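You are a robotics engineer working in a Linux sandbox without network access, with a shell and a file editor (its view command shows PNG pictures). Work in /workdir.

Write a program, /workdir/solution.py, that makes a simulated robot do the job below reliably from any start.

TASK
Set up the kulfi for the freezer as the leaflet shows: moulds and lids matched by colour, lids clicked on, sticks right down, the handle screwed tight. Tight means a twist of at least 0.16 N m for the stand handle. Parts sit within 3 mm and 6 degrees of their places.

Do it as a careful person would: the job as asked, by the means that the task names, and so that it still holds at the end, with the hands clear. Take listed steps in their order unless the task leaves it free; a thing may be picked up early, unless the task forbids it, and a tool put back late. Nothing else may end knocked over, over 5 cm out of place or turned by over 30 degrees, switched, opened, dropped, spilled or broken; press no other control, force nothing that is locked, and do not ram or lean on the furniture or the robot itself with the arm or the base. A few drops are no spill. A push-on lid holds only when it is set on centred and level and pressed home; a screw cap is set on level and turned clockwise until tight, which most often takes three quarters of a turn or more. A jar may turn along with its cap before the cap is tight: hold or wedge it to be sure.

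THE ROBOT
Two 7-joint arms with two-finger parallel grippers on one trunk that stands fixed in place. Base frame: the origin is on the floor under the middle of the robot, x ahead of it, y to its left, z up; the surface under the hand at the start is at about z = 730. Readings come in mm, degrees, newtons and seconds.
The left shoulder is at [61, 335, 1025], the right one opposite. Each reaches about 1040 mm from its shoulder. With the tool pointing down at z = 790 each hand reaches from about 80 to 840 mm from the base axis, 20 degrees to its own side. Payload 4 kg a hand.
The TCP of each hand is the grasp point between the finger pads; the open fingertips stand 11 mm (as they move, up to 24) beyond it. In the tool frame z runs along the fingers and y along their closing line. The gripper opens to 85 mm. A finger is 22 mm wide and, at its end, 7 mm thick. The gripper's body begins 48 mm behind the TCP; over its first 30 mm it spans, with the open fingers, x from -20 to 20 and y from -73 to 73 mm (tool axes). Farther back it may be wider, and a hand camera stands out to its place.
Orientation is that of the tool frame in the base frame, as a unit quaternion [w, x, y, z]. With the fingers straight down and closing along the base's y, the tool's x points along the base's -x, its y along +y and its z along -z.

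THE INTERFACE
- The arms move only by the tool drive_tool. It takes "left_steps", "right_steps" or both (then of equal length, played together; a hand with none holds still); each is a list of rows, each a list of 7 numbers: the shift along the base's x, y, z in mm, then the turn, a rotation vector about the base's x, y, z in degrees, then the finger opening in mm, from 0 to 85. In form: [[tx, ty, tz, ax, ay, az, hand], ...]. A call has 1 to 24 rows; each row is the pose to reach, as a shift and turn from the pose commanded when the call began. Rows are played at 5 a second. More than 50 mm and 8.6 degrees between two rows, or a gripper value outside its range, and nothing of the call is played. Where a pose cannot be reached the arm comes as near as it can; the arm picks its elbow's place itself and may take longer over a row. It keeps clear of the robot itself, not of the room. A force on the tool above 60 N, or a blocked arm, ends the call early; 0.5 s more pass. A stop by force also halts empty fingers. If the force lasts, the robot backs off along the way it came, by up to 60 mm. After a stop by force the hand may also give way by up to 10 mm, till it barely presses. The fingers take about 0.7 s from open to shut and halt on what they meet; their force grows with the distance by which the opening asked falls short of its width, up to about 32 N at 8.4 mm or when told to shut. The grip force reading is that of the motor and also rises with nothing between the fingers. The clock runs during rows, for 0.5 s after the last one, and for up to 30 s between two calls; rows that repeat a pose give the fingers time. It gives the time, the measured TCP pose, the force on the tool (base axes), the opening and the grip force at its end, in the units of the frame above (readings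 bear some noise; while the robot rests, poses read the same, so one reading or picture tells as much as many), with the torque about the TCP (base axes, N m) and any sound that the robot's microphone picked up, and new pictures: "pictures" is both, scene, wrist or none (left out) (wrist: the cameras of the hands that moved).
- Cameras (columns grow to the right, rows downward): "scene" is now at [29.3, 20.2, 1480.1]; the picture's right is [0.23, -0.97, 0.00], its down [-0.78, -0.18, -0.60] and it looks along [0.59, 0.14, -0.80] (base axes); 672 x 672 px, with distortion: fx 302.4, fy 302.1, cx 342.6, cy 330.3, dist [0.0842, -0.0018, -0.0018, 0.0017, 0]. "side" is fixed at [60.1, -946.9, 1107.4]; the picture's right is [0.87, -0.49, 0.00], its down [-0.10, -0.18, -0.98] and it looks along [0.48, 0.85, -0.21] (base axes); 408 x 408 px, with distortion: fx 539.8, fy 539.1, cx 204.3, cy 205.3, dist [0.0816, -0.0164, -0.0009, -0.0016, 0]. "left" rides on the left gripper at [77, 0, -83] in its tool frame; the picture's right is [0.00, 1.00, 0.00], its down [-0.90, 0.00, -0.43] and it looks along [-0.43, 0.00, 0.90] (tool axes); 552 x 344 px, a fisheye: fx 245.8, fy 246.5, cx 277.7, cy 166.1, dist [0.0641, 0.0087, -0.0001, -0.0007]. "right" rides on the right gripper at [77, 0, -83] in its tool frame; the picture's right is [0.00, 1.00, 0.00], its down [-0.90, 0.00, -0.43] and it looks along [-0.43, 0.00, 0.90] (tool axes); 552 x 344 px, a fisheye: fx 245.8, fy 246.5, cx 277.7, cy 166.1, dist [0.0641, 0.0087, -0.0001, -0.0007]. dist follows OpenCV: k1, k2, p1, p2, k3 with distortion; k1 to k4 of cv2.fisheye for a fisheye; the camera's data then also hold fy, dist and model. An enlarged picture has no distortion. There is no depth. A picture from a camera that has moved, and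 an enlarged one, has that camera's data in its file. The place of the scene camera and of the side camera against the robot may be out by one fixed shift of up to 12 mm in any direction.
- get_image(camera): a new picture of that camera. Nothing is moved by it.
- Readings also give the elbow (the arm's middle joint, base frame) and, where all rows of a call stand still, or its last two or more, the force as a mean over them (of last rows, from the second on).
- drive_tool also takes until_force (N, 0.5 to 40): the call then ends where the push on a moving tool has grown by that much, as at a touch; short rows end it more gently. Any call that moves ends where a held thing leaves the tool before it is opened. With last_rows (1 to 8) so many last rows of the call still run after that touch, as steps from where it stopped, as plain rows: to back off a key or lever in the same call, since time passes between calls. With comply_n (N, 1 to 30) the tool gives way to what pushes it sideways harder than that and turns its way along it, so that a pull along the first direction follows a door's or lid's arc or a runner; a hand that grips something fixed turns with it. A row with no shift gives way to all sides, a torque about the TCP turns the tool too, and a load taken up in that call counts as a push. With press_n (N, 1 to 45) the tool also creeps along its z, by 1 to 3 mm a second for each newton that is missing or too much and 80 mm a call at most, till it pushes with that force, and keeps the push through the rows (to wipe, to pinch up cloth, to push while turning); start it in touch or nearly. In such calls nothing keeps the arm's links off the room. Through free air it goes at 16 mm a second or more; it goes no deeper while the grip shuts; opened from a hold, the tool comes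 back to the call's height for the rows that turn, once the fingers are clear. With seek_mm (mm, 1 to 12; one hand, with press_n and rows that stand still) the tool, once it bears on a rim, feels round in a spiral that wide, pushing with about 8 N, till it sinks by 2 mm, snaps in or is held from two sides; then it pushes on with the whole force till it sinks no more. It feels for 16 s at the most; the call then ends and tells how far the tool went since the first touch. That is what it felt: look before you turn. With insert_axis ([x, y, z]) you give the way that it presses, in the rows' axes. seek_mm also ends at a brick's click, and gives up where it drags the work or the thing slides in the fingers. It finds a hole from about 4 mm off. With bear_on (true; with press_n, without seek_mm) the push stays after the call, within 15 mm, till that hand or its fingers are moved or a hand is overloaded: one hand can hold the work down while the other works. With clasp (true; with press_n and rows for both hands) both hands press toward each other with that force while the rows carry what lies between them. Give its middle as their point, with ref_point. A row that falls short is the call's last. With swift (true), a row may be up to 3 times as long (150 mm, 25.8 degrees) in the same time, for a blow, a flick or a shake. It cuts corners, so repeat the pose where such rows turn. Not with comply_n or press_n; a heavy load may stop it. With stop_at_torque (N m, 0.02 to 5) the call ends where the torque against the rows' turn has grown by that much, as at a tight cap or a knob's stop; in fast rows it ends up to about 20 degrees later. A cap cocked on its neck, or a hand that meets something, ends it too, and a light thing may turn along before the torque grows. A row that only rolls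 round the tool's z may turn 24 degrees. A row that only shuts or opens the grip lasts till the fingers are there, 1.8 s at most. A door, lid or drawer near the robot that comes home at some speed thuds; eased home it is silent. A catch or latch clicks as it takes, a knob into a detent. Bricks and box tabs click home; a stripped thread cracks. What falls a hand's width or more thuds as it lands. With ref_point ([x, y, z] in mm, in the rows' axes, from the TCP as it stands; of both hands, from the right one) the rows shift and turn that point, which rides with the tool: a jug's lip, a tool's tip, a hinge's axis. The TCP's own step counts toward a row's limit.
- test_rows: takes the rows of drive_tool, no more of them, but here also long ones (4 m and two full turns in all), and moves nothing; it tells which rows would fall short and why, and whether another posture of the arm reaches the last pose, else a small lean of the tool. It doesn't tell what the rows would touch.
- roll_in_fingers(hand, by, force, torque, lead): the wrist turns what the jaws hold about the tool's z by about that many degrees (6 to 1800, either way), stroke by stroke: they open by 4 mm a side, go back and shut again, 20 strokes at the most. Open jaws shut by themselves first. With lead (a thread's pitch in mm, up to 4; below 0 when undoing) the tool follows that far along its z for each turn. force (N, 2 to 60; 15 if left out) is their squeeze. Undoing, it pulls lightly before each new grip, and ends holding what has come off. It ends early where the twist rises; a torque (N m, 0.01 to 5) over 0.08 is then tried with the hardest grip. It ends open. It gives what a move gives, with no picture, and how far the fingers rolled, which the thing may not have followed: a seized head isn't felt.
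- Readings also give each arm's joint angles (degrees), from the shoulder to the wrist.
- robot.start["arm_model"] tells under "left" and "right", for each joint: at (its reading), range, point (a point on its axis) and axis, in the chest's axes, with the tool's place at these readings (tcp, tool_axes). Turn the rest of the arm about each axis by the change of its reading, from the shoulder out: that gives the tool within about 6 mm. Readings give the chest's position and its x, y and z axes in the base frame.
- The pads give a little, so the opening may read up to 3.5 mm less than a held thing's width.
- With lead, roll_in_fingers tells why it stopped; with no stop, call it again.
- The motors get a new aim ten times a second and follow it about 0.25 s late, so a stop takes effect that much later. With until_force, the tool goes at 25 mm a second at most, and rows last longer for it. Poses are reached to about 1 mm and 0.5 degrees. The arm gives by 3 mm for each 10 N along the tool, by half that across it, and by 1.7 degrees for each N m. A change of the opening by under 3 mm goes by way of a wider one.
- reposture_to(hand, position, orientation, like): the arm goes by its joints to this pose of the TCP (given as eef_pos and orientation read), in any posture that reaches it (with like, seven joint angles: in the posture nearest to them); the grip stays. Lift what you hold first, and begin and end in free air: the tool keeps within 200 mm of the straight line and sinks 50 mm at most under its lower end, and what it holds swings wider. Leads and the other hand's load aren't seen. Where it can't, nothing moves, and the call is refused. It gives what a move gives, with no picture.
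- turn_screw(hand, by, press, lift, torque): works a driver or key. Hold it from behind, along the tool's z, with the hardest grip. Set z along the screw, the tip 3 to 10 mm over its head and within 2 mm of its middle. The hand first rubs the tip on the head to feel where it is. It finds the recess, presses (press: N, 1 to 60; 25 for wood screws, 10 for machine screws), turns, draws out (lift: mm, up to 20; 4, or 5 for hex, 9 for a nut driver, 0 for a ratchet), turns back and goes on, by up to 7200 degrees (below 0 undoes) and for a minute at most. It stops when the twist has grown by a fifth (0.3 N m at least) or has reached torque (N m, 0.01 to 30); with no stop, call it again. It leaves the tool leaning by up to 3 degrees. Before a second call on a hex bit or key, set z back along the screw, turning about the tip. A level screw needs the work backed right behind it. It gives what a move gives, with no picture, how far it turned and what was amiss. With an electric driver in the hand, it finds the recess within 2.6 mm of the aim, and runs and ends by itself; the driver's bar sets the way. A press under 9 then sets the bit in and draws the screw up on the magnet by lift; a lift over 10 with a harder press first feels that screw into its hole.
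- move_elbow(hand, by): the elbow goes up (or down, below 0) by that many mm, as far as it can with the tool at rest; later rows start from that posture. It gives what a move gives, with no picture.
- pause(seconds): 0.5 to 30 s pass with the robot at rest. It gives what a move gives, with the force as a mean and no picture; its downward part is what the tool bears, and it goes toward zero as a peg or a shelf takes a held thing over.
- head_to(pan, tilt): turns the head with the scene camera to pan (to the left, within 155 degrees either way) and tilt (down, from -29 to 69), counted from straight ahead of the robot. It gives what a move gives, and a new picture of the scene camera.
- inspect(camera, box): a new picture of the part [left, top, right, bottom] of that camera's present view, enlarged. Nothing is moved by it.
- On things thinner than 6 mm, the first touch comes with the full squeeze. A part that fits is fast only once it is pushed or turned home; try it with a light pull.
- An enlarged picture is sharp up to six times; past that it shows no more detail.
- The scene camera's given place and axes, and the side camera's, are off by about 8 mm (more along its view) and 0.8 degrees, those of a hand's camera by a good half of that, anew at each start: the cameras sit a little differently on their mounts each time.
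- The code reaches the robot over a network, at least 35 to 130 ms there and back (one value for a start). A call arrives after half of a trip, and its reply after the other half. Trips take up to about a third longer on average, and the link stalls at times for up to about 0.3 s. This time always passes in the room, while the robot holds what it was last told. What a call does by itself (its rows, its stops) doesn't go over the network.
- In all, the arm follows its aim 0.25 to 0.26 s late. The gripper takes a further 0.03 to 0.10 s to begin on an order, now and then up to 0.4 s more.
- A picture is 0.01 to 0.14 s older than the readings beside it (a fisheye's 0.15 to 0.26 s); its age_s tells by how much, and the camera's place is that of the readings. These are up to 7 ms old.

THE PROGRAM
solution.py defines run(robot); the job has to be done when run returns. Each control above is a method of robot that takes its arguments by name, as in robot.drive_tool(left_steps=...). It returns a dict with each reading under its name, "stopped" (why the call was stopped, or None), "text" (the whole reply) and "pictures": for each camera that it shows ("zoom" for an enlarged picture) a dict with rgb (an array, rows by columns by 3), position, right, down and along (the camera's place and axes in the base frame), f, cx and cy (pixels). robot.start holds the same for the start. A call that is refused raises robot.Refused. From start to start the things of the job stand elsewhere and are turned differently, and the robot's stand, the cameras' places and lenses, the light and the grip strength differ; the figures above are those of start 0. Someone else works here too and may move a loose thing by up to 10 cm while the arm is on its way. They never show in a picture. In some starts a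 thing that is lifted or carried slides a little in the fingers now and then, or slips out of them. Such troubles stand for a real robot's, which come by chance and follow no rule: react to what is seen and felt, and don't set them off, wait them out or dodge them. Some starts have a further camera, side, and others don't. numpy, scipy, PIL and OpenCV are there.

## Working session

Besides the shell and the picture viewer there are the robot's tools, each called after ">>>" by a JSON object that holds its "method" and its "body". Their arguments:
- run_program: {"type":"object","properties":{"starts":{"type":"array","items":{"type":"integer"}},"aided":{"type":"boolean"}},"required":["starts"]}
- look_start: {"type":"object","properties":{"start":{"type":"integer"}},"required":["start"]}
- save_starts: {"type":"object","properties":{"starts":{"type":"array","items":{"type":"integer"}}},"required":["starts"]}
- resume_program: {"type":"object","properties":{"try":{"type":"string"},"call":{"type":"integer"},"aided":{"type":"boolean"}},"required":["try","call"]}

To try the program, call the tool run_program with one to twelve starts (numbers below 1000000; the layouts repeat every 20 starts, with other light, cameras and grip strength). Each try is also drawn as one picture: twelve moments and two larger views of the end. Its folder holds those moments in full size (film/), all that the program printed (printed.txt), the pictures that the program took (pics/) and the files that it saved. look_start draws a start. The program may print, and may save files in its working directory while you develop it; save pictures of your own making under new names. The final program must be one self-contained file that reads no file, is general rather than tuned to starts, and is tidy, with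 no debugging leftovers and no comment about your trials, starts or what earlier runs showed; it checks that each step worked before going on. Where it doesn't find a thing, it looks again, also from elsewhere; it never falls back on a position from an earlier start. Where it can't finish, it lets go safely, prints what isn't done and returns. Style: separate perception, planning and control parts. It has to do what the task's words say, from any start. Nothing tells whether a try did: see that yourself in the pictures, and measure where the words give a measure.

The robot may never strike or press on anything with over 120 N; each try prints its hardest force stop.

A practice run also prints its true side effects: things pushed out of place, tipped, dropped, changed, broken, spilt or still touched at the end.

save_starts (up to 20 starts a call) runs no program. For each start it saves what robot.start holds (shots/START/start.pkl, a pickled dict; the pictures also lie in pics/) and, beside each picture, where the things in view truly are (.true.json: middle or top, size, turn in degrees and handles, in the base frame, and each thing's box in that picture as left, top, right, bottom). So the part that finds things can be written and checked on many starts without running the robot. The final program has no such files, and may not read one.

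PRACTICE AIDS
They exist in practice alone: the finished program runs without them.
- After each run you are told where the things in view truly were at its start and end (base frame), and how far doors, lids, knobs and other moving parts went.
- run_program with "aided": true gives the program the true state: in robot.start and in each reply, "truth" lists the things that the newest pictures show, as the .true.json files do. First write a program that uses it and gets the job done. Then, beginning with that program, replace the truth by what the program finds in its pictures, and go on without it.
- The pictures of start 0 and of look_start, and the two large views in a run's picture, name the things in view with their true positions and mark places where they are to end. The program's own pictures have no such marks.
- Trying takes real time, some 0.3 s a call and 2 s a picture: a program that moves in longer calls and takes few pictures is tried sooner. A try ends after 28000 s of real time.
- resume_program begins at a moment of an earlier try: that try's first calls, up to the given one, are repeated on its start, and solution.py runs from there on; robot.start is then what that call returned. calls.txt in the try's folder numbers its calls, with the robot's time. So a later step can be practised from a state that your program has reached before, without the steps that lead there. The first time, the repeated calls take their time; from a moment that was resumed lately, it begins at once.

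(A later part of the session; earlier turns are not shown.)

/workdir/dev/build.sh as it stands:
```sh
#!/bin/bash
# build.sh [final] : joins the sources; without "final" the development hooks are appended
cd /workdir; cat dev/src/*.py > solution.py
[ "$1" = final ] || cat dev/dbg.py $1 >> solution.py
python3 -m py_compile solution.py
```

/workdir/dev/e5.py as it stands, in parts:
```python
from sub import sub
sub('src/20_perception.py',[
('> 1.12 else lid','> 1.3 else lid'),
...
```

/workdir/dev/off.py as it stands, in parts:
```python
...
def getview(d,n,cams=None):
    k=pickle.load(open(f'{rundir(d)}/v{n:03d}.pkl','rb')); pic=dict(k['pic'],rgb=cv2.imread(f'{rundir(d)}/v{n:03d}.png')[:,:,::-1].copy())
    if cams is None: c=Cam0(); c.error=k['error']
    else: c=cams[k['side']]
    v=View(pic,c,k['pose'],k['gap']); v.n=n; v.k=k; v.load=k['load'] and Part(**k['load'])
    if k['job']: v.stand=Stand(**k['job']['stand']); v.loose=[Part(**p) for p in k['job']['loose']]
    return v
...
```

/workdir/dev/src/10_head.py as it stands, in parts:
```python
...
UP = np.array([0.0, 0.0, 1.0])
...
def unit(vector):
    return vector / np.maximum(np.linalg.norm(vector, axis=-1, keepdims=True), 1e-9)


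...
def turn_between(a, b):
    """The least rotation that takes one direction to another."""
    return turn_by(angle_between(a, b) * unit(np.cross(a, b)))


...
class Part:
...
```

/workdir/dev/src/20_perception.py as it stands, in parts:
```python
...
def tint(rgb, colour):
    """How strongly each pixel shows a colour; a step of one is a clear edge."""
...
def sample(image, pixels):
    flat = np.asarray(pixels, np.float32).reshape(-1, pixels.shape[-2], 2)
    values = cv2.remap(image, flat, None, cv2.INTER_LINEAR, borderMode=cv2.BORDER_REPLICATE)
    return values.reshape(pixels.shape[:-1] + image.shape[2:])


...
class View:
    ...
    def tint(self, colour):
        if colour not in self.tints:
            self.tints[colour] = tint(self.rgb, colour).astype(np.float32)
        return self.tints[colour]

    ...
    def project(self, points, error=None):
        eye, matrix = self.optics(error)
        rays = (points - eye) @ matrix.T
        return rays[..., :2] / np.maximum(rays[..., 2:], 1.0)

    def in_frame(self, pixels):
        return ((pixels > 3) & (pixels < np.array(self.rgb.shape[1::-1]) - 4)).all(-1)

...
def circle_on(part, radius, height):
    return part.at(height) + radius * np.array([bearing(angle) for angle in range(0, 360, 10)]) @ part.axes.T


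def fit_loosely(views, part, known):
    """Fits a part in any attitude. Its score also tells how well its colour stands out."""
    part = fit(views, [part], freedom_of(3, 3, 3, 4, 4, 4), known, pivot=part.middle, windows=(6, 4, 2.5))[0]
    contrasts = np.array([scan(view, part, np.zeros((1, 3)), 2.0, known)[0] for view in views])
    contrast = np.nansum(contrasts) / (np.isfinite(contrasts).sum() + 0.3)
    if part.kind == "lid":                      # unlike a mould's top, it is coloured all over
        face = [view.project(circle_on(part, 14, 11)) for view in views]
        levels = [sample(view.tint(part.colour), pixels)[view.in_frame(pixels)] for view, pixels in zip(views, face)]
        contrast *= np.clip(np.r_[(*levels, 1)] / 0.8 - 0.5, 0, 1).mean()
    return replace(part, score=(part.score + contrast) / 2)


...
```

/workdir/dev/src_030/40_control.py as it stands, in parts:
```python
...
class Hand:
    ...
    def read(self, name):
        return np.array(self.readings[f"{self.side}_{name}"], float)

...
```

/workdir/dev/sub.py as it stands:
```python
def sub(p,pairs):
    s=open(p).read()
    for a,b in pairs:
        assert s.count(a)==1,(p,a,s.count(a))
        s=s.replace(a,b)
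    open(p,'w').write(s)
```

```bash
cd /workdir/dev; cat t22.py; cat hook_drop.py; cat sub.py; cat lg.sh; cat dbg.py; cat off.py
```

```text
# find_fallen on a survey: run first-view kind colour
exec(open('off.py').read())
class J(Job):
    def __init__(s): pass
for a in sys.argv[1:]:
    run,n,kind,colour=a.split(','); n=int(n)
    vs=[getview(run,k) for k in range(n,n+6)]; v=getview(run,n+6); j=J(); j.stand=v.stand; j.loose=[p for p in v.loose if not(p.stray and p.kind==kind and p.colour==colour)]; j.board=v.k['job']['board']
    like=[replace(j.stand.seat(kind,j.stand.vacancies(kind)[0]),colour=colour)]; t=time.time()
    p=find_fallen(sorted(vs,key=lambda w:apart(w.pose,j.stand.middle)),like,SEARCH_AREA,j.scenery(),j.board); print(a,p and (P_(p),p.middle),round(time.time()-t),flush=True)

# ---- drop test: a short job in which every part is let fall once ----
_SCRIPT = ["mould^", "mould^", "mould^", "lid^", "lid^", "stick^", "stick^", "handle^"]
_D = {"dropped": False, "rng": None}
_wants = Stand.wants
Stand.wants = lambda self: sorted(_wants(self), key=lambda p: p.kind != _SCRIPT[0].strip("-!@^")) if _SCRIPT else []
_wts = ways_to_seat
def ways_to_seat(shoulders, stand, kind, slot, *a):
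    if kind in ("lid", "stick") and STEPS[STEPS.index(kind) - 1] not in stand.slots[slot]: return []
    return _wts(shoulders, stand, kind, slot, *a)
_put_in = Job.put_in
def _put_in2(self, hand, slot, pose):
    if _D["rng"] is None: _D["rng"] = np.random.default_rng(int(abs(hand.camera.offset[0] * 1e6 + self.stand.middle[0] * 1e3)))
    rng = _D["rng"]
    if not _D["dropped"] and not _SCRIPT[0].startswith("-"):
        _D["dropped"] = True
        f = rng.uniform(0.15, 0.9); goal = hand.pose + f * (pose - hand.pose)
        goal[0] = max(goal[0], 600)
        if _SCRIPT[0].endswith("!"): goal[4] = 70; goal[0] -= 40
        goal[2] = clear_height(goal, hand.body(), self.columns(), TRANSIT)
        if _SCRIPT[0].endswith("^"):
            goal = hand.pose + rng.uniform(0, 25) / apart(pose, hand.pose) * (pose - hand.pose)
            goal[2] = clear_height(goal, hand.body(), self.columns(), TRANSIT); self.travel(hand, goal)
        elif _SCRIPT[0].endswith("@"):
            goal = shifted(hand.aim, np.r_[rng.uniform(0, 14), rng.uniform(-14, 14), rng.uniform(3, 40)]); hand.go(goal)
        else: self.travel(hand, goal)
        _log("   DROP", _p(hand.held))
        hand.set_fingers(hand.gap + 10); hand.drive([hand.aim] * 5)
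        raise Trouble("dropped for the test")
    _put_in(self, hand, slot, pose)
    _SCRIPT.pop(0); _D["dropped"] = False
Job.put_in = _put_in2
PATIENCE = 3
_pt = plan_transfer
def plan_transfer(sh, stand, parts, *a):
    racked = [p for p in parts if p.kind == "mould" and p.foot[0] > 590]
    return _pt(sh, stand, racked or parts, *a)
def sub(p,pairs):
    s=open(p).read()
    for a,b in pairs:
        assert s.count(a)==1,(p,a,s.count(a))
        s=s.replace(a,b)
    open(p,'w').write(s)
#!/bin/bash
# lg.sh run from to : compact log
sed -n "${2:-1},${3:-9999}p" /workdir/runs/$1*/log.txt | sed "s/ elb \[[^]]*\]//; s/stopped in row \([0-9]*\) ([a-z]* hand): the force on the tool changed.*/TOUCH \1/; s/{'until_force': \([0-9.]*\)}/uf\1/; s/, 'insert_axis': \[0, 0, -1\]//; s/  */ /g; s/; the commanded.*//" | cut -c1-${W:-230}


# ---------------- development hooks ----------------
import pickle as _pk, time as _tm, traceback as _tb, json as _js
np.set_printoptions(suppress=True, precision=2, linewidth=220)
_LOG = open("log.txt", "w"); _S = {"n": 0, "r": None, "aided": False, "t0": _tm.time()}
def _log(*a):
    print("%6.1f" % (_S["r"]["t"] if _S["r"] else 0), *a, file=_LOG, flush=True)
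def _p(p): return "%s(%.1f,%.1f,%.1f t%.1f s%.2f)" % (p.name, *p.foot, p.tilt, p.score)
_drive = Hand.drive
def _drive2(self, poses, **o):
    _S["r"] = self.readings
    try:
        out = _drive(self, poses, **o)
    finally:
        r = self.readings
        extra = [l[:150] for l in r["text"].split("\n") if not l.startswith(("t:", "left_", "right_", "chest", "head pan")) and "joints allow" not in l]
        _log(" drive", self.side[0], len(poses), o or "", "->", np.round(self.pose, 1), "miss", np.round((poses[-1] - self.pose)[:3], 1), "gap", float(self.read("finger_gap")), "F", self.read("wrist_force"), "Tz", float(self.read("wrist_torque")[2]), "elb", self.read("joint angles").astype(int), *extra)
    return out
Hand.drive = _drive2
_look = Hand.look
def _look2(self, *a, **k):
    v = _look(self, *a, **k); _S["n"] += 1; v.n = _S["n"]
    cv2.imwrite("v%03d.png" % v.n, v.picture["rgb"][:, :, ::-1])
    _pk.dump(dict(pic={k: x for k, x in v.picture.items() if k != "rgb"}, side=self.side, pose=v.pose, gap=v.gap, error=self.camera.error, load=None if self.load is None else vars(self.held), job=_state()), open("v%03d.pkl" % v.n, "wb"))
    _log("LOOK", v.n); return v
Hand.look = _look2
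def _state():
    j = _S.get("job")
    return j and dict(stand=vars(j.stand), loose=[vars(p) for p in j.loose], board=j.board, racks=j.racks, errors={s: h.camera.error for s, h in j.hands.items()})
_init = Job.__init__
def _init2(self, robot):
    _init(self, robot); _S["job"] = self
Job.__init__ = _init2
_fit = fit
def fit(views, parts, *a, **k):
    r = _fit(views, parts, *a, **k)
    if _S.get("quiet"): pass
    elif len(parts) > 1: _log("   fit", [v.n for v in views], _p(r[0]), "moved", np.round(r[0].foot - parts[0].foot, 1), np.array([p.score for p in r]), views[0].camera.error if k.get("calibrate") else "")
    elif len(views) < 3 and "windows" in k and k["windows"] != (7, 4, 2.5, 2.5): _log("   fit", [v.n for v in views], _p(r[0]), "moved", np.round(r[0].foot - parts[0].foot, 1), "axis", np.round(np.degrees(r[0].axis[:2]), 1))
    return r
def _held(f):
    def g(view, part, *a):
        r = f(view, part, *a); ax = a[1] if len(a) > 1 else tool_axes(view.pose)
        _log("   HELD", view.n, _p(r), "foot off (tool)", np.round((r.foot - part.foot) @ ax, 1), "turn", np.round(np.degrees(np.cross(part.axis, r.axis)) @ ax, 1)); return r
    return g
find_held, find_tip = _held(find_held), _held(find_tip)
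def _wrap(name, show=lambda self, r: ""):
    if not hasattr(Job, name): return
    f = getattr(Job, name)
    def g(self, *a, **k):
        _log(">>", name, *[_p(x) if isinstance(x, Part) else x.side if isinstance(x, Hand) else np.round(x, 1) if isinstance(x, np.ndarray) else x if isinstance(x, (int, str, float)) else "" for x in a])
        try: r = f(self, *a, **k)
        except Exception as e:
            _log("!!", name, type(e).__name__, e); raise
        _log("<<", name, show(self, r)); return r
    setattr(Job, name, g)
_wrap("survey", lambda s, r: "stand %s %.1f board %d " % (s.stand.middle, s.stand.yaw, len(s.board)) + " ".join(_p(p) for p in s.loose))
for _n in ("pick", "put_in", "insert", "screw", "tighten", "inspect", "pick_up", "hand_over", "clear_hands", "grasp", "put_back", "sight", "refind_stand"): _wrap(_n)
_wrap("examine", lambda s, r: _p(r) + " mid %s axis %s" % (r.middle, r.axis))
_plan_rescue = plan_rescue
def plan_rescue(*a):
    t = _tm.time(); r = _plan_rescue(*a)
    _log("   RESCUE", r and (r[0].side, "h", r[0].height, "open", round(r[0].opening), np.round(r[0].pose, 1), "cost", round(r[0].cost, 1), "axis(tool)", np.round(in_tool(r[0].part, r[0].pose).axis, 2), "slot", r[1].slot, "lean", r[1].lean), "%.0f s" % (_tm.time() - t)); return r
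_find_fallen = find_fallen
def find_fallen(*a):
    t = _tm.time(); _S["quiet"] = True; r = _find_fallen(*a); _S["quiet"] = False
    _log("   FALLEN", [v.n for v in a[0]], r and (_p(r), np.round(r.middle, 1), np.round(r.axis, 2)), "%.0f s" % (_tm.time() - t)); return r
_run = run
def run(robot):
    try: _run(robot)
    except Exception:
        _log(_tb.format_exc()); print(_tb.format_exc()[-150:])
    _log("real", _tm.time() - _S["t0"])
class _Spy:
    def __init__(s, r): s.__dict__["r"] = r; s.__dict__["seen"] = {}
    def __getattr__(s, n):
        f = getattr(s.r, n)
        if not callable(f) or n == "Refused": return f
        def g(*a, **k):
            out = f(*a, **k); _S["calls"] = _S.get("calls", 0) + 1
            try:
                T = out.get("truth") or []
                T = T["things"] if isinstance(T, dict) else T
                ch = []
                for t in T:
                    p = np.array(t["centre"], float); old = s.seen.setdefault(t["name"], [])
                    if not any(np.linalg.norm(o - p) < 1.8 for o in old):
                        ch.append("%s(%d,%d,%d y%d t%d)" % (t["name"].replace(" kulfi", "").replace("kulfi ", ""), *p, t["yaw"], t["tilt"])); old.append(p)
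                if ch: _log("   TRUTH call", _S["calls"], *ch)
            except Exception as e: _log("truth?", repr(e), str(out.get("truth"))[:300])
            return out
        return g
_run2 = run
def run(robot): _run2(_Spy(robot))
import sys,glob,json,time,pickle
import numpy as np
np.set_printoptions(suppress=True,precision=2,linewidth=200)
for f in sorted(glob.glob('/workdir/dev/src/*.py')): exec(compile(open(f).read(),f,'exec'))
def loadpic(path):
    d=json.load(open(path[:-4]+'.json'))
    d={k:(np.array(v) if isinstance(v,list) else v) for k,v in d.items()}
    d['rgb']=cv2.imread(path)[:,:,::-1].copy(); return d
class Cam0:
    def __init__(s): s.error=np.zeros(6)
def toolpose(p):
    a=np.radians(25.5); y=p['right']; z=np.cos(a)*p['along']-np.sin(a)*p['down']; x=np.cross(y,z)
    R=np.c_[x,y,z]; e=Rotation.from_matrix(R*[1,-1,-1]).as_euler('ZYX',degrees=True)
    return np.r_[p['position']-R@[77,0,-83],e[0],-e[1],e[2]]
def mkview(path,cam,gap): p=loadpic(path); return View(p,cam,toolpose(p),gap)
def draw(view,parts,others=(),floor=-1e9,k=1):
    im=cv2.resize(view.picture['rgb'][:,:,::-1].copy(),None,fx=k,fy=k)
    for p in parts:
        pts,n=outline(p,view.eye,min(3,p.radius/1.5),[o for o in (*parts,*others) if o is not p],floor)
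        if not len(pts): continue
        hid=view.behind_fingers(pts)
        for q,h in zip(view.project(pts),hid): cv2.circle(im,tuple(int(x) for x in np.round((q+.5)*k-.5).clip(-999,9999)),1 if k>1 else 0,(0,0,255) if h else (255,255,0),-1)
    return im
def sheet(ims,cols,out='/workdir/dev/v/a.png',scale=1):
    ims=list(ims)+[np.zeros_like(ims[0])]*(-len(ims)%cols)
    cv2.imwrite(out,cv2.resize(np.vstack([np.hstack(ims[i:i+cols]) for i in range(0,len(ims),cols)]),None,fx=scale,fy=scale,interpolation=cv2.INTER_AREA))
def rundir(r): return glob.glob(f'/workdir/runs/{r}')[0]
def getview(d,n,cams=None):
    k=pickle.load(open(f'{rundir(d)}/v{n:03d}.pkl','rb')); pic=dict(k['pic'],rgb=cv2.imread(f'{rundir(d)}/v{n:03d}.png')[:,:,::-1].copy())
    if cams is None: c=Cam0(); c.error=k['error']
    else: c=cams[k['side']]
    v=View(pic,c,k['pose'],k['gap']); v.n=n; v.k=k; v.load=k['load'] and Part(**k['load'])
    if k['job']: v.stand=Stand(**k['job']['stand']); v.loose=[Part(**p) for p in k['job']['loose']]
    return v
def P_(p): return "%s(%.1f,%.1f,%.1f t%.1f s%.2f)" % (p.name, *p.foot, p.tilt, p.score)
```

```bash
cd /workdir/dev; cat > /tmp/p.py <<'E'
from sub import sub
sub('src/20_perception.py',[("contrast *= np.clip(np.r_[(*levels, 1)] / 0.8 - 0.5, 0, 1).mean()","contrast *= np.clip((np.r_[(*levels, 2)] - 1) / 0.6, 0, 1).mean()")])
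E
PYTHONPATH=. python3 /tmp/p.py; nproc; grep -n "FALLEN" /workdir/runs/02[5-9]*/log.txt /workdir/runs/030*/log.txt | grep -i lid | cut -c1-220
```

```text
2
/workdir/runs/026_start2/log.txt:184: 307.0    FALLEN [31, 32, 33] ('green lid(663.8,-2.9,738.8 t7.6 s0.85)', array([662.6,  -2.6, 748.3]), array([-0.13,  0.03,  0.99])) 3 s
/workdir/runs/026_start2/log.txt:290: 427.0    FALLEN [44, 41, 43, 42, 40, 39] ('green lid(667.2,-2.1,747.3 t157.7 s0.79)', array([668.5,   1.3, 738.5]), array([ 0.14,  0.35, -0.93])) 12 s
/workdir/runs/026_start2/log.txt:300: 472.4    FALLEN [45, 46, 47] ('green lid(669.6,0.7,740.7 t23.6 s0.92)', array([667.9,  -2.7, 749.4]), array([-0.18, -0.36,  0.92])) 2 s
/workdir/runs/026_start2/log.txt:429: 578.1    FALLEN [64, 63, 67, 66, 62, 65] ('green lid(643.0,-37.9,750.0 t162.1 s0.96)', array([640.5, -39.4, 740.9]), array([-0.26, -0.16, -0.95])) 14 s
/workdir/runs/026_start2/log.txt:438: 620.9    FALLEN [68, 69, 70] ('green lid(642.1,-36.5,749.2 t162.0 s0.95)', array([640.8, -39.1, 740.2]), array([-0.15, -0.27, -0.95])) 2 s
/workdir/runs/026_start9/log.txt:242: 442.7    FALLEN [43, 44, 45] ('orange lid(741.3,142.3,738.8 t1.7 s0.93)', array([741.5, 142.5, 748.3]), array([0.02, 0.02, 1.  ])) 2 s
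/workdir/runs/027_start16/log.txt:139: 244.8    FALLEN [24, 25, 26] ('orange lid(589.2,87.7,750.1 t178.8 s0.95)', array([589. ,  87.6, 740.6]), array([-0.02, -0.01, -1.  ])) 3 s
/workdir/runs/027_start16/log.txt:217: 352.7    FALLEN [32, 31, 30, 35, 34, 33] ('orange lid(641.0,-1.0,731.1 t11.8 s0.92)', array([642.6,   0.1, 740.3]), array([0.17, 0.12, 0.98])) 20 s
/workdir/runs/027_start16/log.txt:227: 399.1    FALLEN [36, 37, 38] ('green lid(652.3,3.4,742.1 t24.8 s0.95)', array([656.2,   4.3, 750.7]), array([0.41, 0.1 , 0.91])) 3 s
/workdir/runs/027_start5/log.txt:139: 239.1    FALLEN [24, 25, 26] ('orange lid(591.6,-102.5,749.4 t179.2 s0.93)', array([ 591.5, -102.6,  739.9]), array([-0.01, -0.01, -1.  ])) 5 s
```

```bash
cd /workdir/dev; (python3 t22.py 026_start2,39,lid,green 026_start2,62,lid,green 027_start16,30,lid,orange 030_start37,26,lid,orange 030_start37,26,lid,green > /tmp/a1.txt 2>&1 &  python3 t22.py 030_start38,28,lid,orange 030_start38,28,lid,pink 028_start31,14,mould,green 028_start31,14,lid,orange > /tmp/a2.txt 2>&1; wait); cat /tmp/a1.txt /tmp/a2.txt
```

```text
026_start2,39,lid,green ('green lid(669.3,0.6,731.0 t8.2 s0.57)', array([668.85,   1.84, 740.39])) 27
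026_start2,62,lid,green ('green lid(640.5,-39.8,739.1 t15.2 s0.97)', array([641.99, -37.78, 748.29])) 6
027_start16,30,lid,orange ('orange lid(637.1,-1.4,730.6 t38.5 s0.52)', array([642.93,  -0.33, 738.08])) 43
030_start37,26,lid,orange None 40
030_start37,26,lid,green None 34
030_start38,28,lid,orange ('orange lid(721.3,-35.5,732.4 t2.3 s0.95)', array([721.49, -35.19, 741.91])) 9
030_start38,28,lid,pink None 24
028_start31,14,mould,green ('green mould(755.0,342.5,745.3 t86.8 s0.95)', array([779.86, 306.28, 747.71])) 13
028_start31,14,lid,orange None 36
```

```bash
cd /workdir/dev; grep -n "TRUTH.*lid\|FALLEN\|RESCUE\|!!\|DROP" /workdir/runs/026_start2/log.txt | cut -c1-260 | sed -n 1,50p; echo; grep -n "TRUTH.*lid\|FALLEN\|RESCUE\|!!\|DROP" /workdir/runs/027_start16/log.txt | cut -c1-260
```

```text
2:   0.0    TRUTH call 1 stand(694,95,764 y-91 t0) green mould(650,318,779 y-90 t0) stick(544,-69,798 y-87 t2) orange mould(545,160,774 y106 t0) stick(546,-105,798 y-87 t2) pink mould(530,484,774 y147 t0) stick(549,-141,798 y-87 t2) green mould(560,318,779 y-9
48: 108.1    DROP orange mould(600.5,145.1,873.9 t0.3 s0.67)
77: 136.4    FALLEN [16, 19, 15, 18, 17, 14] None 54 s
150: 231.5    TRUTH call 82 green mould lid(651,-143,900 y-68 t55)
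152: 235.6    DROP green lid(658.8,-141.3,894.8 t54.9 s1.00)
153: 235.6    TRUTH call 83 green mould lid(664,-2,741 y-85 t174)
155: 236.6    TRUTH call 84 green mould lid(664,-3,739 y-98 t180)
184: 307.0    FALLEN [31, 32, 33] ('green lid(663.8,-2.9,738.8 t7.6 s0.85)', array([662.6,  -2.6, 748.3]), array([-0.13,  0.03,  0.99])) 3 s
192: 319.3    TRUTH call 109 green mould lid(662,-2,740 y-98 t179)
198: 320.8    TRUTH call 110 green mould lid(635,0,859 y-125 t136)
206: 324.4    TRUTH call 112 green mould lid(689,32,847 y-120 t126)
208: 328.0    TRUTH call 113 green mould lid(691,30,841 y-122 t130)
211: 330.5    TRUTH call 115 green mould(694,33,779 y-115 t2) green mould lid(693,32,837 y-129 t143)
215: 332.7    TRUTH call 116 green mould lid(640,2,856 y-129 t143)
223: 335.5    TRUTH call 118 green mould lid(692,32,841 y-132 t161)
225: 338.5    TRUTH call 119 green mould lid(692,30,833 y-132 t162)
228: 341.3    TRUTH call 121 green mould lid(695,32,832 y-133 t165)
239: 346.1    TRUTH call 124 green mould lid(692,31,845 y-133 t175)
241: 349.5    TRUTH call 125 green mould lid(692,32,832 y-133 t176)
244: 352.5    TRUTH call 127 green mould lid(695,34,831 y-132 t176)
248: 369.7    TRUTH call 128 green mould lid(644,2,859 y-133 t176)
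256: 372.3    TRUTH call 130 green mould lid(697,34,846 y-133 t176)
262: 395.3 !! put_in Trouble the green lid does not go into its place
265: 395.3    TRUTH call 134 green mould lid(666,-2,780 y-102 t154)
267: 398.6    TRUTH call 135 green mould lid(666,-1,748 y-95 t134)
269: 400.9    TRUTH call 136 green mould lid(669,0,742 y-97 t158)
290: 427.0    FALLEN [44, 41, 43, 42, 40, 39] ('green lid(667.2,-2.1,747.3 t157.7 s0.79)', array([668.5,   1.3, 738.5]), array([ 0.14,  0.35, -0.93])) 12 s
300: 472.4    FALLEN [45, 46, 47] ('green lid(669.6,0.7,740.7 t23.6 s0.92)', array([667.9,  -2.7, 749.4]), array([-0.18, -0.36,  0.92])) 2 s
314: 489.8    TRUTH call 164 stand(696,87,764 y-89 t0) green mould(695,151,779 y-100 t1) green mould(697,25,782 y-112 t10) green mould lid(641,2,859 y-136 t170)
321: 493.9    TRUTH call 166 green mould lid(597,55,1053 y-130 t175)
326: 498.1    TRUTH call 168 green mould lid(645,-8,859 y-136 t178)
334: 502.3    TRUTH call 170 green mould lid(697,31,848 y-136 t178)
336: 504.9    TRUTH call 171 green mould lid(698,32,835 y-136 t178)
339: 507.7    TRUTH call 173 green mould lid(700,34,834 y-136 t178)
343: 509.9    TRUTH call 174 green mould lid(643,-5,856 y-136 t177)
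350: 512.5    TRUTH call 176 green mould lid(581,41,1042 y-130 t175)
361: 520.5    TRUTH call 180 green mould lid(562,26,1037 y-130 t177)
372: 528.3    TRUTH call 184 green mould lid(559,24,1037 y-131 t177)
377: 532.0    TRUTH call 186 green mould lid(644,-7,862 y-136 t177)
384: 535.9    TRUTH call 188 green mould lid(558,27,1037 y-130 t177)
389: 539.4    TRUTH call 190 green mould lid(643,-7,860 y-136 t177)
396: 543.6    TRUTH call 192 green mould lid(559,25,1034 y-130 t177)
401: 547.4 !! sight Trouble the place for the green lid cannot be made out
402: 547.4 !! put_in Trouble the place for the green lid cannot be made out
405: 547.4    TRUTH call 194 green mould lid(670,-1,784 y-95 t152)
408: 553.1    TRUTH call 196 green mould lid(642,-37,747 y10 t19)
429: 578.1    FALLEN [64, 63, 67, 66, 62, 65] ('green lid(643.0,-37.9,750.0 t162.1 s0.96)', array([640.5, -39.4, 740.9]), array([-0.26, -0.16, -0.95])) 14 s
438: 620.9    FALLEN [68, 69, 70] ('green lid(642.1,-36.5,749.2 t162.0 s0.95)', array([640.8, -39.1, 740.2]), array([-0.15, -0.27, -0.95])) 2 s
440: 620.9    RESCUE ('right', 'h', 5.5, 'open', 63, array([640.3, -40.1, 754.8,  61.8,  12. ,   0. ]), 'cost', np.float64(0.3), 'axis(tool)', array([-0.5 ,  0.  ,  0.87]), 'slot', 0, 'lean', 15) 1 s
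446: 634.3    TRUTH call 222 green mould lid(643,-37,777 y10 t19)

2:   0.0    TRUTH call 1 stand(605,244,764 y5 t0) green mould(710,432,774 y-45 t0) stick(540,69,798 y-88 t2) orange mould(537,411,779 y-94 t0) stick(541,34,798 y-88 t2) pink mould(547,567,779 y-94 t0) stick(543,-3,798 y-88 t2) green mould(542,489,779 y-94 t0) 
108: 169.3    DROP orange lid(664.1,91.7,892.7 t55.2 s1.00)
139: 244.8    FALLEN [24, 25, 26] ('orange lid(589.2,87.7,750.1 t178.8 s0.95)', array([589. ,  87.6, 740.6]), array([-0.02, -0.01, -1.  ])) 3 s
141: 244.8    RESCUE ('left', 'h', 5.5, 'open', 63, array([591.5,  88. , 756.6,   4.2, -11. ,  -0.6]), 'cost', np.float64(2.1), 'axis(tool)', array([0.17, 0.  , 0.98]), 'slot', 1, 'lean', 35) 4 s
192: 321.1    TRUTH call 114 green mould lid(645,19,883 y-100 t0)
194: 323.8    DROP green lid(644.8,18.8,872.8 t0.2 s1.00)
195: 323.8    TRUTH call 115 green mould lid(656,3,749 y-116 t26)
217: 352.7    FALLEN [32, 31, 30, 35, 34, 33] ('orange lid(641.0,-1.0,731.1 t11.8 s0.92)', array([642.6,   0.1, 740.3]), array([0.17, 0.12, 0.98])) 20 s
227: 399.1    FALLEN [36, 37, 38] ('green lid(652.3,3.4,742.1 t24.8 s0.95)', array([656.2,   4.3, 750.7]), array([0.41, 0.1 , 0.91])) 3 s
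235: 411.0    TRUTH call 142 green mould lid(656,5,749 y-116 t25) orange mould lid(641,2,739 y-175 t0)
241: 412.8    TRUTH call 143 green mould lid(484,249,867 y-141 t1)
249: 417.7    TRUTH call 145 green mould lid(542,240,855 y-141 t1)
251: 420.6    TRUTH call 146 green mould lid(541,239,835 y-141 t1)
253: 422.0    TRUTH call 147 green mould lid(542,239,837 y-141 t1)
255: 423.0    TRUTH call 148 green mould lid(543,239,833 y-141 t1)
257: 424.5    TRUTH call 149 green mould(543,238,779 y-66 t2) green mould lid(545,237,823 y-142 t3)
260: 426.8    TRUTH call 150 green mould lid(542,239,823 y-142 t1)
277: 448.3    DROP stick(597.7,25.8,870.6 t2.4 s0.99)
304: 510.4 !! examine Trouble the stick cannot be made out
331: 578.5    FALLEN [54, 55, 56] None 15 s
332: 578.5 !! examine Trouble the stick cannot be made out
352: 619.9    FALLEN [58, 59, 57, 62, 61, 60] ('stick(587.0,-19.3,734.2 t89.8 s0.88)', array([639.4, -53.4, 734.5]), array([ 0.84, -0.55,  0.  ])) 144 s
361: 663.3    FALLEN [63, 64, 65] ('stick(587.2,-19.3,732.9 t89.9 s0.95)', array([639.5, -53.5, 733.1]), array([ 0.84, -0.55,  0.  ])) 18 s
363: 663.3    RESCUE ('right', 'h', 55, 'open', 21, array([645.7, -57.5, 754.1, -33.2,   0.1,   0. ]), 'cost', np.float64(2.4), 'axis(tool)', array([-1., -0.,  0.]), 'slot', 1, 'lean', 10) 6 s
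427: 753.4    DROP stick(597.1,132.0,872.2 t2.1 s1.00)
454: 815.0 !! examine Trouble the stick cannot be made out
481: 883.0    FALLEN [83, 84, 85] None 17 s
482: 883.0 !! examine Trouble the stick cannot be made out
511: 972.4    FALLEN [92, 93, 94] None 18 s
512: 972.4 !! examine Trouble the stick cannot be made out
```

```bash
cd /workdir/dev; cat > t23.py <<'E'
exec(open('off.py').read())
def lv(run,ns,kind,colour,foot,axis):
    vs=[getview(run,k) for k in ns]
    part=Part(kind,colour,np.array(foot,float),turn_between(UP,unit(np.array(axis,float))))
    out=[]
    for v in vs:
        for r,h in ((14,11),):
            px=v.project(circle_on(part,r,h)); l=sample(v.tint(colour),px)[v.in_frame(px)]
            if len(l): out.append(np.percentile(l,[10,35,50,65,90]))
    print(run,colour,foot); print(np.array(out))
lv('026_start2',range(39,45),'lid','green',(667.2,-2.1,747.3),(0.14,0.35,-0.93))
lv('026_start2',range(45,48),'lid','green',(667.2,-2.1,747.3),(0.14,0.35,-0.93))
lv('027_start16',range(30,36),'lid','orange',(641,2,730),(0,0,1))
lv('027_start16',range(24,27),'lid','orange',(589.2,87.7,750.1),(0,0,-1))
lv('027_start5',range(24,27),'lid','orange',(591.6,-102.5,749.4),(0,0,-1))
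E
python3 t23.py
```

```text
026_start2 green (667.2, -2.1, 747.3)
[[1.83 1.89 1.92 1.95 1.99]
 [1.36 1.4  1.41 1.42 1.53]
 [0.98 1.   1.02 1.04 1.11]
 [0.94 1.   1.06 1.1  1.16]]
026_start2 green (667.2, -2.1, 747.3)
[[0.24 0.38 1.75 1.87 2.  ]
 [1.41 1.51 1.55 1.65 1.76]
 [1.28 1.34 1.41 1.44 1.49]]
027_start16 orange (641, 2, 730)
[[0.36 0.38 0.42 1.21 2.01]
 [0.3  0.34 0.37 1.66 2.62]
 [0.31 0.35 0.5  2.03 2.64]
 [0.34 0.35 0.43 1.39 2.07]]
027_start16 orange (589.2, 87.7, 750.1)
[[2.04 2.21 2.25 2.33 2.87]
 [2.08 2.44 2.48 2.66 2.79]
 [2.66 2.75 2.9  3.03 3.22]]
027_start5 orange (591.6, -102.5, 749.4)
[[2.27 2.43 2.49 2.6  3.24]
 [2.29 2.34 2.37 2.4  2.52]
 [2.46 2.55 2.66 2.76 3.1 ]]
```

```bash
cd /workdir/dev; cat > /tmp/p.py <<'E'
from sub import sub
sub('src/20_perception.py',[('''    if part.kind == "lid":                      # unlike a mould's top, it is coloured all over
        face = [view.project(circle_on(part, 14, 11)) for view in views]
        levels = [sample(view.tint(part.colour), pixels)[view.in_frame(pixels)] for view, pixels in zip(views, face)]
        contrast *= np.clip((np.r_[(*levels, 2)] - 1) / 0.6, 0, 1).mean()
''','''    if part.kind == "lid":                      # unlike a mould's filling, its face is coloured
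        levels = [0.0]
        for view in views:
            face = view.project(circle_on(part, 14, 11))
            levels.extend(sample(view.tint(part.colour), face)[view.in_frame(face)])
        filling = 1.2 if part.colour == "orange" else 0.5
        contrast *= np.clip((np.percentile(levels, 72) - filling) / 0.4, 0, 1)
''')])
E
PYTHONPATH=. python3 /tmp/p.py; (python3 t22.py 026_start2,39,lid,green 026_start2,62,lid,green 027_start16,30,lid,orange 030_start37,26,lid,orange 030_start37,26,lid,green > /tmp/a1.txt 2>&1 &  python3 t22.py 030_start38,28,lid,orange 030_start38,28,lid,pink 028_start31,14,lid,orange 028_start31,14,lid,green > /tmp/a2.txt 2>&1; wait); cat /tmp/a1.txt /tmp/a2.txt; sed -i 's/^PATIENCE = 3/PATIENCE = 4/' hook_drop.py; ./build.sh; python3 sim1.py | tail -3
```

```text
026_start2,39,lid,green ('green lid(668.9,1.9,737.6 t24.6 s0.80)', array([667.17,  -1.66, 746.27])) 7
026_start2,62,lid,green ('green lid(640.5,-39.8,739.1 t15.2 s0.97)', array([641.99, -37.78, 748.29])) 7
027_start16,30,lid,orange ('orange lid(642.4,-0.7,731.0 t6.5 s0.82)', array([641.63,   0.02, 740.48])) 10
030_start37,26,lid,orange None 44
030_start37,26,lid,green None 35
030_start38,28,lid,orange ('orange lid(721.3,-35.5,732.4 t2.3 s0.95)', array([721.49, -35.19, 741.91])) 11
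030_start38,28,lid,pink None 28
028_start31,14,lid,orange None 41
028_start31,14,lid,green None 37
   [ 528.  129. 1060.    0.   -0.   -0.] [-28.21  -0.   117.29] [ 0.26  0.   -0.97]
Done. The handle is tightened to 0.50 N m.
258 1910
```

```bash
cd /workdir/dev; ./build.sh dev/hook_drop.py
```

```text
(no output)
```

>>> {"method": "run_program", "body": {"starts": [3,4,6,7], "aided": true}}

```text
start 3: the program ran to its end; ended at 1113 s after 366 calls; force stops 0; side effects: none; picture: runs/032_start3/film.png
truly, at the start (base frame, mm): kulfi stand middle [690.0, 40.0, 764.0], turned -90.0 degrees; green kulfi mould middle [637.0, 256.0, 779.0], turned -91.0 degrees; kulfi stick middle [546.0, -121.0, 798.0], turned -86.0 degrees; orange kulfi mould middle [546.0, 180.0, 779.0], turned -91.0 degrees; kulfi stick middle [549.0, -157.0, 798.0], turned -86.0 degrees; pink kulfi mould middle [598.0, 430.0, 774.0], turned 115.0 degrees; kulfi stick middle [552.0, -193.0, 798.0], turned -86.0 degrees; green kulfi mould middle [547.0, 258.0, 779.0], turned -91.0 degrees; kulfi stick middle [554.0, -228.0, 798.0], turned -86.0 degrees; orange kulfi mould middle [718.0, 248.0, 774.0], turned -87.0 degrees; kulfi stick middle [557.0, -264.0, 798.0], turned -86.0 degrees; pink kulfi mould middle [718.0, 332.0, 774.0], turned 134.0 degrees; kulfi stick middle [560.0, -300.0, 798.0], turned -86.0 degrees; green mould lid middle [704.0, -295.0, 739.0], turned -42.0 degrees; orange mould lid middle [681.0, -207.0, 739.0], turned 175.0 degrees; pink mould lid middle [752.0, -114.0, 739.0], turned 176.0 degrees
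truly, at the end (base frame, mm): kulfi stand middle [690.0, 40.0, 764.0], turned -90.0 degrees; green kulfi mould middle [691.0, -23.0, 779.0], turned 142.0 degrees; kulfi stick middle [554.0, -41.0, 754.0], turned 16.0 degrees; orange kulfi mould middle [546.0, 180.0, 779.0], turned -91.0 degrees; kulfi stick middle [549.0, -158.0, 798.0], turned -86.0 degrees; pink kulfi mould middle [598.0, 430.0, 774.0], turned 115.0 degrees; kulfi stick middle [551.0, -194.0, 798.0], turned -86.0 degrees; green kulfi mould middle [547.0, 258.0, 779.0], turned -91.0 degrees; kulfi stick middle [554.0, -230.0, 798.0], turned -86.0 degrees; orange kulfi mould middle [634.0, 70.0, 779.0], turned -52.0 degrees; kulfi stick middle [557.0, -266.0, 798.0], turned -86.0 degrees; pink kulfi mould middle [743.0, 71.0, 779.0], turned 20.0 degrees; kulfi stick middle [560.0, -301.0, 798.0], turned -86.0 degrees; green mould lid middle [691.0, -23.0, 823.0], turned -20.0 degrees; orange mould lid middle [634.0, 70.0, 823.0], turned -104.0 degrees; pink mould lid middle [752.0, -114.0, 739.0], turned 176.0 degrees
Mishap: dropped for the test
Mishap: dropped for the test
Mishap: dropped for the test
Mishap: dropped for the test
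Mishap: dropped for the test
Mishap: dropped for the test
Mishap: the left hand was stopped: stopped in row 5 (left hand): the force on the tool changed by as much as was asked; the commanded pose now lies on the row's line, as far along as the tool got
Mishap: the left hand was stopped: stopped in row 5 (left hand): the force on the tool changed by as much as was asked; the commanded pose now lies on the row's line, as far along as the tool got
Mishap: the fingers did not close on the stick
Not done: 6 x stick, 1 x orange mould, 1 x green mould, 1 x pink mould, 1 x orange lid, 2 x pink lid, 1 x green lid, 1 x handle

start 4: the program ran to its end; ended at 1513 s after 543 calls; force stops 0; side effects: none; picture: runs/032_start4/film.png
truly, at the start (base frame, mm): kulfi stand middle [732.0, 189.0, 764.0], turned -90.0 degrees; green kulfi mould middle [773.0, 462.0, 774.0], turned -20.0 degrees; kulfi stick middle [610.0, 18.0, 798.0], turned -98.0 degrees; orange kulfi mould middle [604.0, 345.0, 779.0], turned -82.0 degrees; kulfi stick middle [605.0, -18.0, 798.0], turned -98.0 degrees; pink kulfi mould middle [583.0, 500.0, 779.0], turned -82.0 degrees; kulfi stick middle [600.0, -53.0, 798.0], turned -98.0 degrees; green kulfi mould middle [594.0, 423.0, 779.0], turned -82.0 degrees; kulfi stick middle [595.0, -89.0, 798.0], turned -98.0 degrees; orange kulfi mould middle [693.0, 357.0, 779.0], turned -82.0 degrees; kulfi stick middle [590.0, -124.0, 798.0], turned -98.0 degrees; pink kulfi mould middle [631.0, 640.0, 774.0], turned -133.0 degrees; kulfi stick middle [585.0, -160.0, 798.0], turned -98.0 degrees; green mould lid middle [764.0, -147.0, 739.0], turned 160.0 degrees; orange mould lid middle [688.0, -34.0, 739.0], turned -171.0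 degrees; pink mould lid middle [781.0, 28.0, 739.0], turned 176.0 degrees
truly, at the end (base frame, mm): kulfi stand middle [741.0, 192.0, 764.0], turned -94.0 degrees; green kulfi mould middle [737.0, 131.0, 779.0], turned -162.0 degrees; kulfi stick middle [793.0, 157.0, 822.0], turned 123.0 degrees; orange kulfi mould middle [603.0, 345.0, 779.0], turned -81.0 degrees; kulfi stick middle [684.0, 164.0, 822.0], turned 67.0 degrees; pink kulfi mould middle [583.0, 500.0, 779.0], turned -82.0 degrees; kulfi stick middle [601.0, -55.0, 798.0], turned -99.0 degrees; green kulfi mould middle [594.0, 423.0, 779.0], turned -82.0 degrees; kulfi stick middle [595.0, -90.0, 798.0], turned -99.0 degrees; orange kulfi mould middle [793.0, 158.0, 779.0], turned 16.0 degrees; kulfi stick middle [590.0, -126.0, 798.0], turned -99.0 degrees; pink kulfi mould middle [685.0, 164.0, 779.0], turned -22.0 degrees; kulfi stick middle [585.0, -161.0, 798.0], turned -99.0 degrees; green mould lid middle [764.0, -147.0, 739.0], turned 160.0 degrees; orange mould lid middle [688.0, -34.0, 739.0], turned -171.0 degrees; pink mould lid middle [685.0, 164.0, 823.0], turned -126.0 degrees
Mishap: dropped for the test
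Mishap: dropped for the test
Mishap: the pink mould slipped out of the left hand
Mishap: dropped for the test
Mishap: dropped for the test
Mishap: dropped for the test
Mishap: dropped for the test
Mishap: dropped for the test
Mishap: dropped for the test
Done. The handle is tightened to 0.38 N m.

start 6: the program ran to its end; ended at 1420 s after 524 calls; force stops 0; side effects: none; picture: runs/032_start6/film.png
truly, at the start (base frame, mm): kulfi stand middle [695.0, 133.0, 764.0], turned -86.0 degrees; green kulfi mould middle [717.0, 402.0, 774.0], turned 24.0 degrees; kulfi stick middle [559.0, 3.0, 798.0], turned -90.0 degrees; orange kulfi mould middle [558.0, 283.0, 779.0], turned -90.0 degrees; kulfi stick middle [559.0, -33.0, 798.0], turned -90.0 degrees; pink kulfi mould middle [548.0, 494.0, 774.0], turned -61.0 degrees; kulfi stick middle [559.0, -69.0, 798.0], turned -90.0 degrees; green kulfi mould middle [558.0, 361.0, 779.0], turned -90.0 degrees; kulfi stick middle [559.0, -105.0, 798.0], turned -90.0 degrees; orange kulfi mould middle [754.0, 292.0, 774.0], turned 39.0 degrees; kulfi stick middle [559.0, -141.0, 798.0], turned -90.0 degrees; pink kulfi mould middle [766.0, 559.0, 774.0], turned 59.0 degrees; kulfi stick middle [559.0, -177.0, 798.0], turned -90.0 degrees; green mould lid middle [690.0, -194.0, 739.0], turned -81.0 degrees; orange mould lid middle [639.0, -105.0, 739.0], turned -170.0 degrees; pink mould lid middle [747.0, -21.0, 739.0], turned 167.0 degrees
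truly, at the end (base frame, mm): kulfi stand middle [696.0, 134.0, 764.0], turned -87.0 degrees; green kulfi mould middle [696.0, 321.0, 747.0], turned 152.0 degrees; kulfi stick middle [797.0, 9.0, 733.0], turned 23.0 degrees; orange kulfi mould middle [639.0, 163.0, 779.0], turned -131.0 degrees; kulfi stick middle [643.0, 100.0, 822.0], turned 112.0 degrees; pink kulfi mould middle [548.0, 494.0, 774.0], turned -61.0 degrees; kulfi stick middle [753.0, 107.0, 822.0], turned -53.0 degrees; green kulfi mould middle [69.0, 213.0, 63.0], turned 134.0 degrees; kulfi stick middle [550.0, -115.0, 797.0], turned -103.0 degrees; orange kulfi mould middle [753.0, 107.0, 779.0], turned 59.0 degrees; kulfi stick middle [551.0, -150.0, 797.0], turned -93.0 degrees; pink kulfi mould middle [643.0, 100.0, 779.0], turned -88.0 degrees; kulfi stick middle [559.0, -179.0, 797.0], turned -88.0 degrees; green mould lid middle [690.0, -194.0, 739.0], turned -81.0 degrees; orange mould lid middle [639.0, -105.0, 739.0], turned -170.0 degrees; pink mould lid middle [643.0, 100.0, 823.0], turned -14.0 degrees
Mishap: dropped for the test
Mishap: dropped for the test
Mishap: dropped for the test
Mishap: dropped for the test
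Mishap: dropped for the test
Mishap: dropped for the test
Mishap: dropped for the test
Mishap: dropped for the test
Done. The handle is tightened to 0.59 N m.

start 7: the program ran to its end; ended at 549 s after 184 calls; force stops 0; side effects: none; picture: runs/032_start7/film.png
truly, at the start (base frame, mm): kulfi stand middle [690.0, 90.0, 764.0], turned -91.0 degrees; green kulfi mould middle [719.0, 351.0, 774.0], turned -136.0 degrees; kulfi stick middle [550.0, -75.0, 798.0], turned -94.0 degrees; orange kulfi mould middle [554.0, 222.0, 779.0], turned -88.0 degrees; kulfi stick middle [547.0, -111.0, 798.0], turned -94.0 degrees; pink kulfi mould middle [566.0, 480.0, 774.0], turned 175.0 degrees; kulfi stick middle [545.0, -147.0, 798.0], turned -94.0 degrees; green kulfi mould middle [551.0, 300.0, 779.0], turned -88.0 degrees; kulfi stick middle [542.0, -183.0, 798.0], turned -94.0 degrees; orange kulfi mould middle [725.0, 240.0, 774.0], turned 17.0 degrees; kulfi stick middle [539.0, -219.0, 798.0], turned -94.0 degrees; pink kulfi mould middle [651.0, 486.0, 774.0], turned 33.0 degrees; kulfi stick middle [537.0, -255.0, 798.0], turned -94.0 degrees; green mould lid middle [656.0, -239.0, 739.0], turned -164.0 degrees; orange mould lid middle [623.0, -166.0, 739.0], turned -7.0 degrees; pink mould lid middle [746.0, -63.0, 739.0], turned 169.0 degrees
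truly, at the end (base frame, mm): kulfi stand middle [690.0, 90.0, 764.0], turned -91.0 degrees; green kulfi mould middle [689.0, 27.0, 779.0], turned 149.0 degrees; kulfi stick middle [550.0, -75.0, 798.0], turned -94.0 degrees; orange kulfi mould middle [554.0, 222.0, 779.0], turned -88.0 degrees; kulfi stick middle [547.0, -111.0, 798.0], turned -94.0 degrees; pink kulfi mould middle [566.0, 480.0, 774.0], turned 175.0 degrees; kulfi stick middle [545.0, -147.0, 798.0], turned -94.0 degrees; green kulfi mould middle [551.0, 300.0, 779.0], turned -88.0 degrees; kulfi stick middle [542.0, -183.0, 798.0], turned -94.0 degrees; orange kulfi mould middle [635.0, 121.0, 779.0], turned -113.0 degrees; kulfi stick middle [539.0, -219.0, 798.0], turned -94.0 degrees; pink kulfi mould middle [782.0, 670.0, 747.0], turned -87.0 degrees; kulfi stick middle [537.0, -255.0, 798.0], turned -94.0 degrees; green mould lid middle [656.0, -239.0, 739.0], turned -164.0 degrees; orange mould lid middle [623.0, -166.0, 739.0], turned -7.0 degrees; pink mould lid middle [746.0, -63.0, 739.0], turned 169.0 degrees
Mishap: dropped for the test
Mishap: dropped for the test
Mishap: dropped for the test
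Mishap: the left hand was stopped: out of reach
Mishap: the left hand was stopped: out of reach
Mishap: the left hand was stopped: out of reach
Mishap: the left hand was stopped: out of reach
Not done: 1 x orange mould, 2 x pink mould, 1 x green mould, 2 x green lid, 2 x orange lid, 2 x pink lid, 6 x stick, 1 x handle
```

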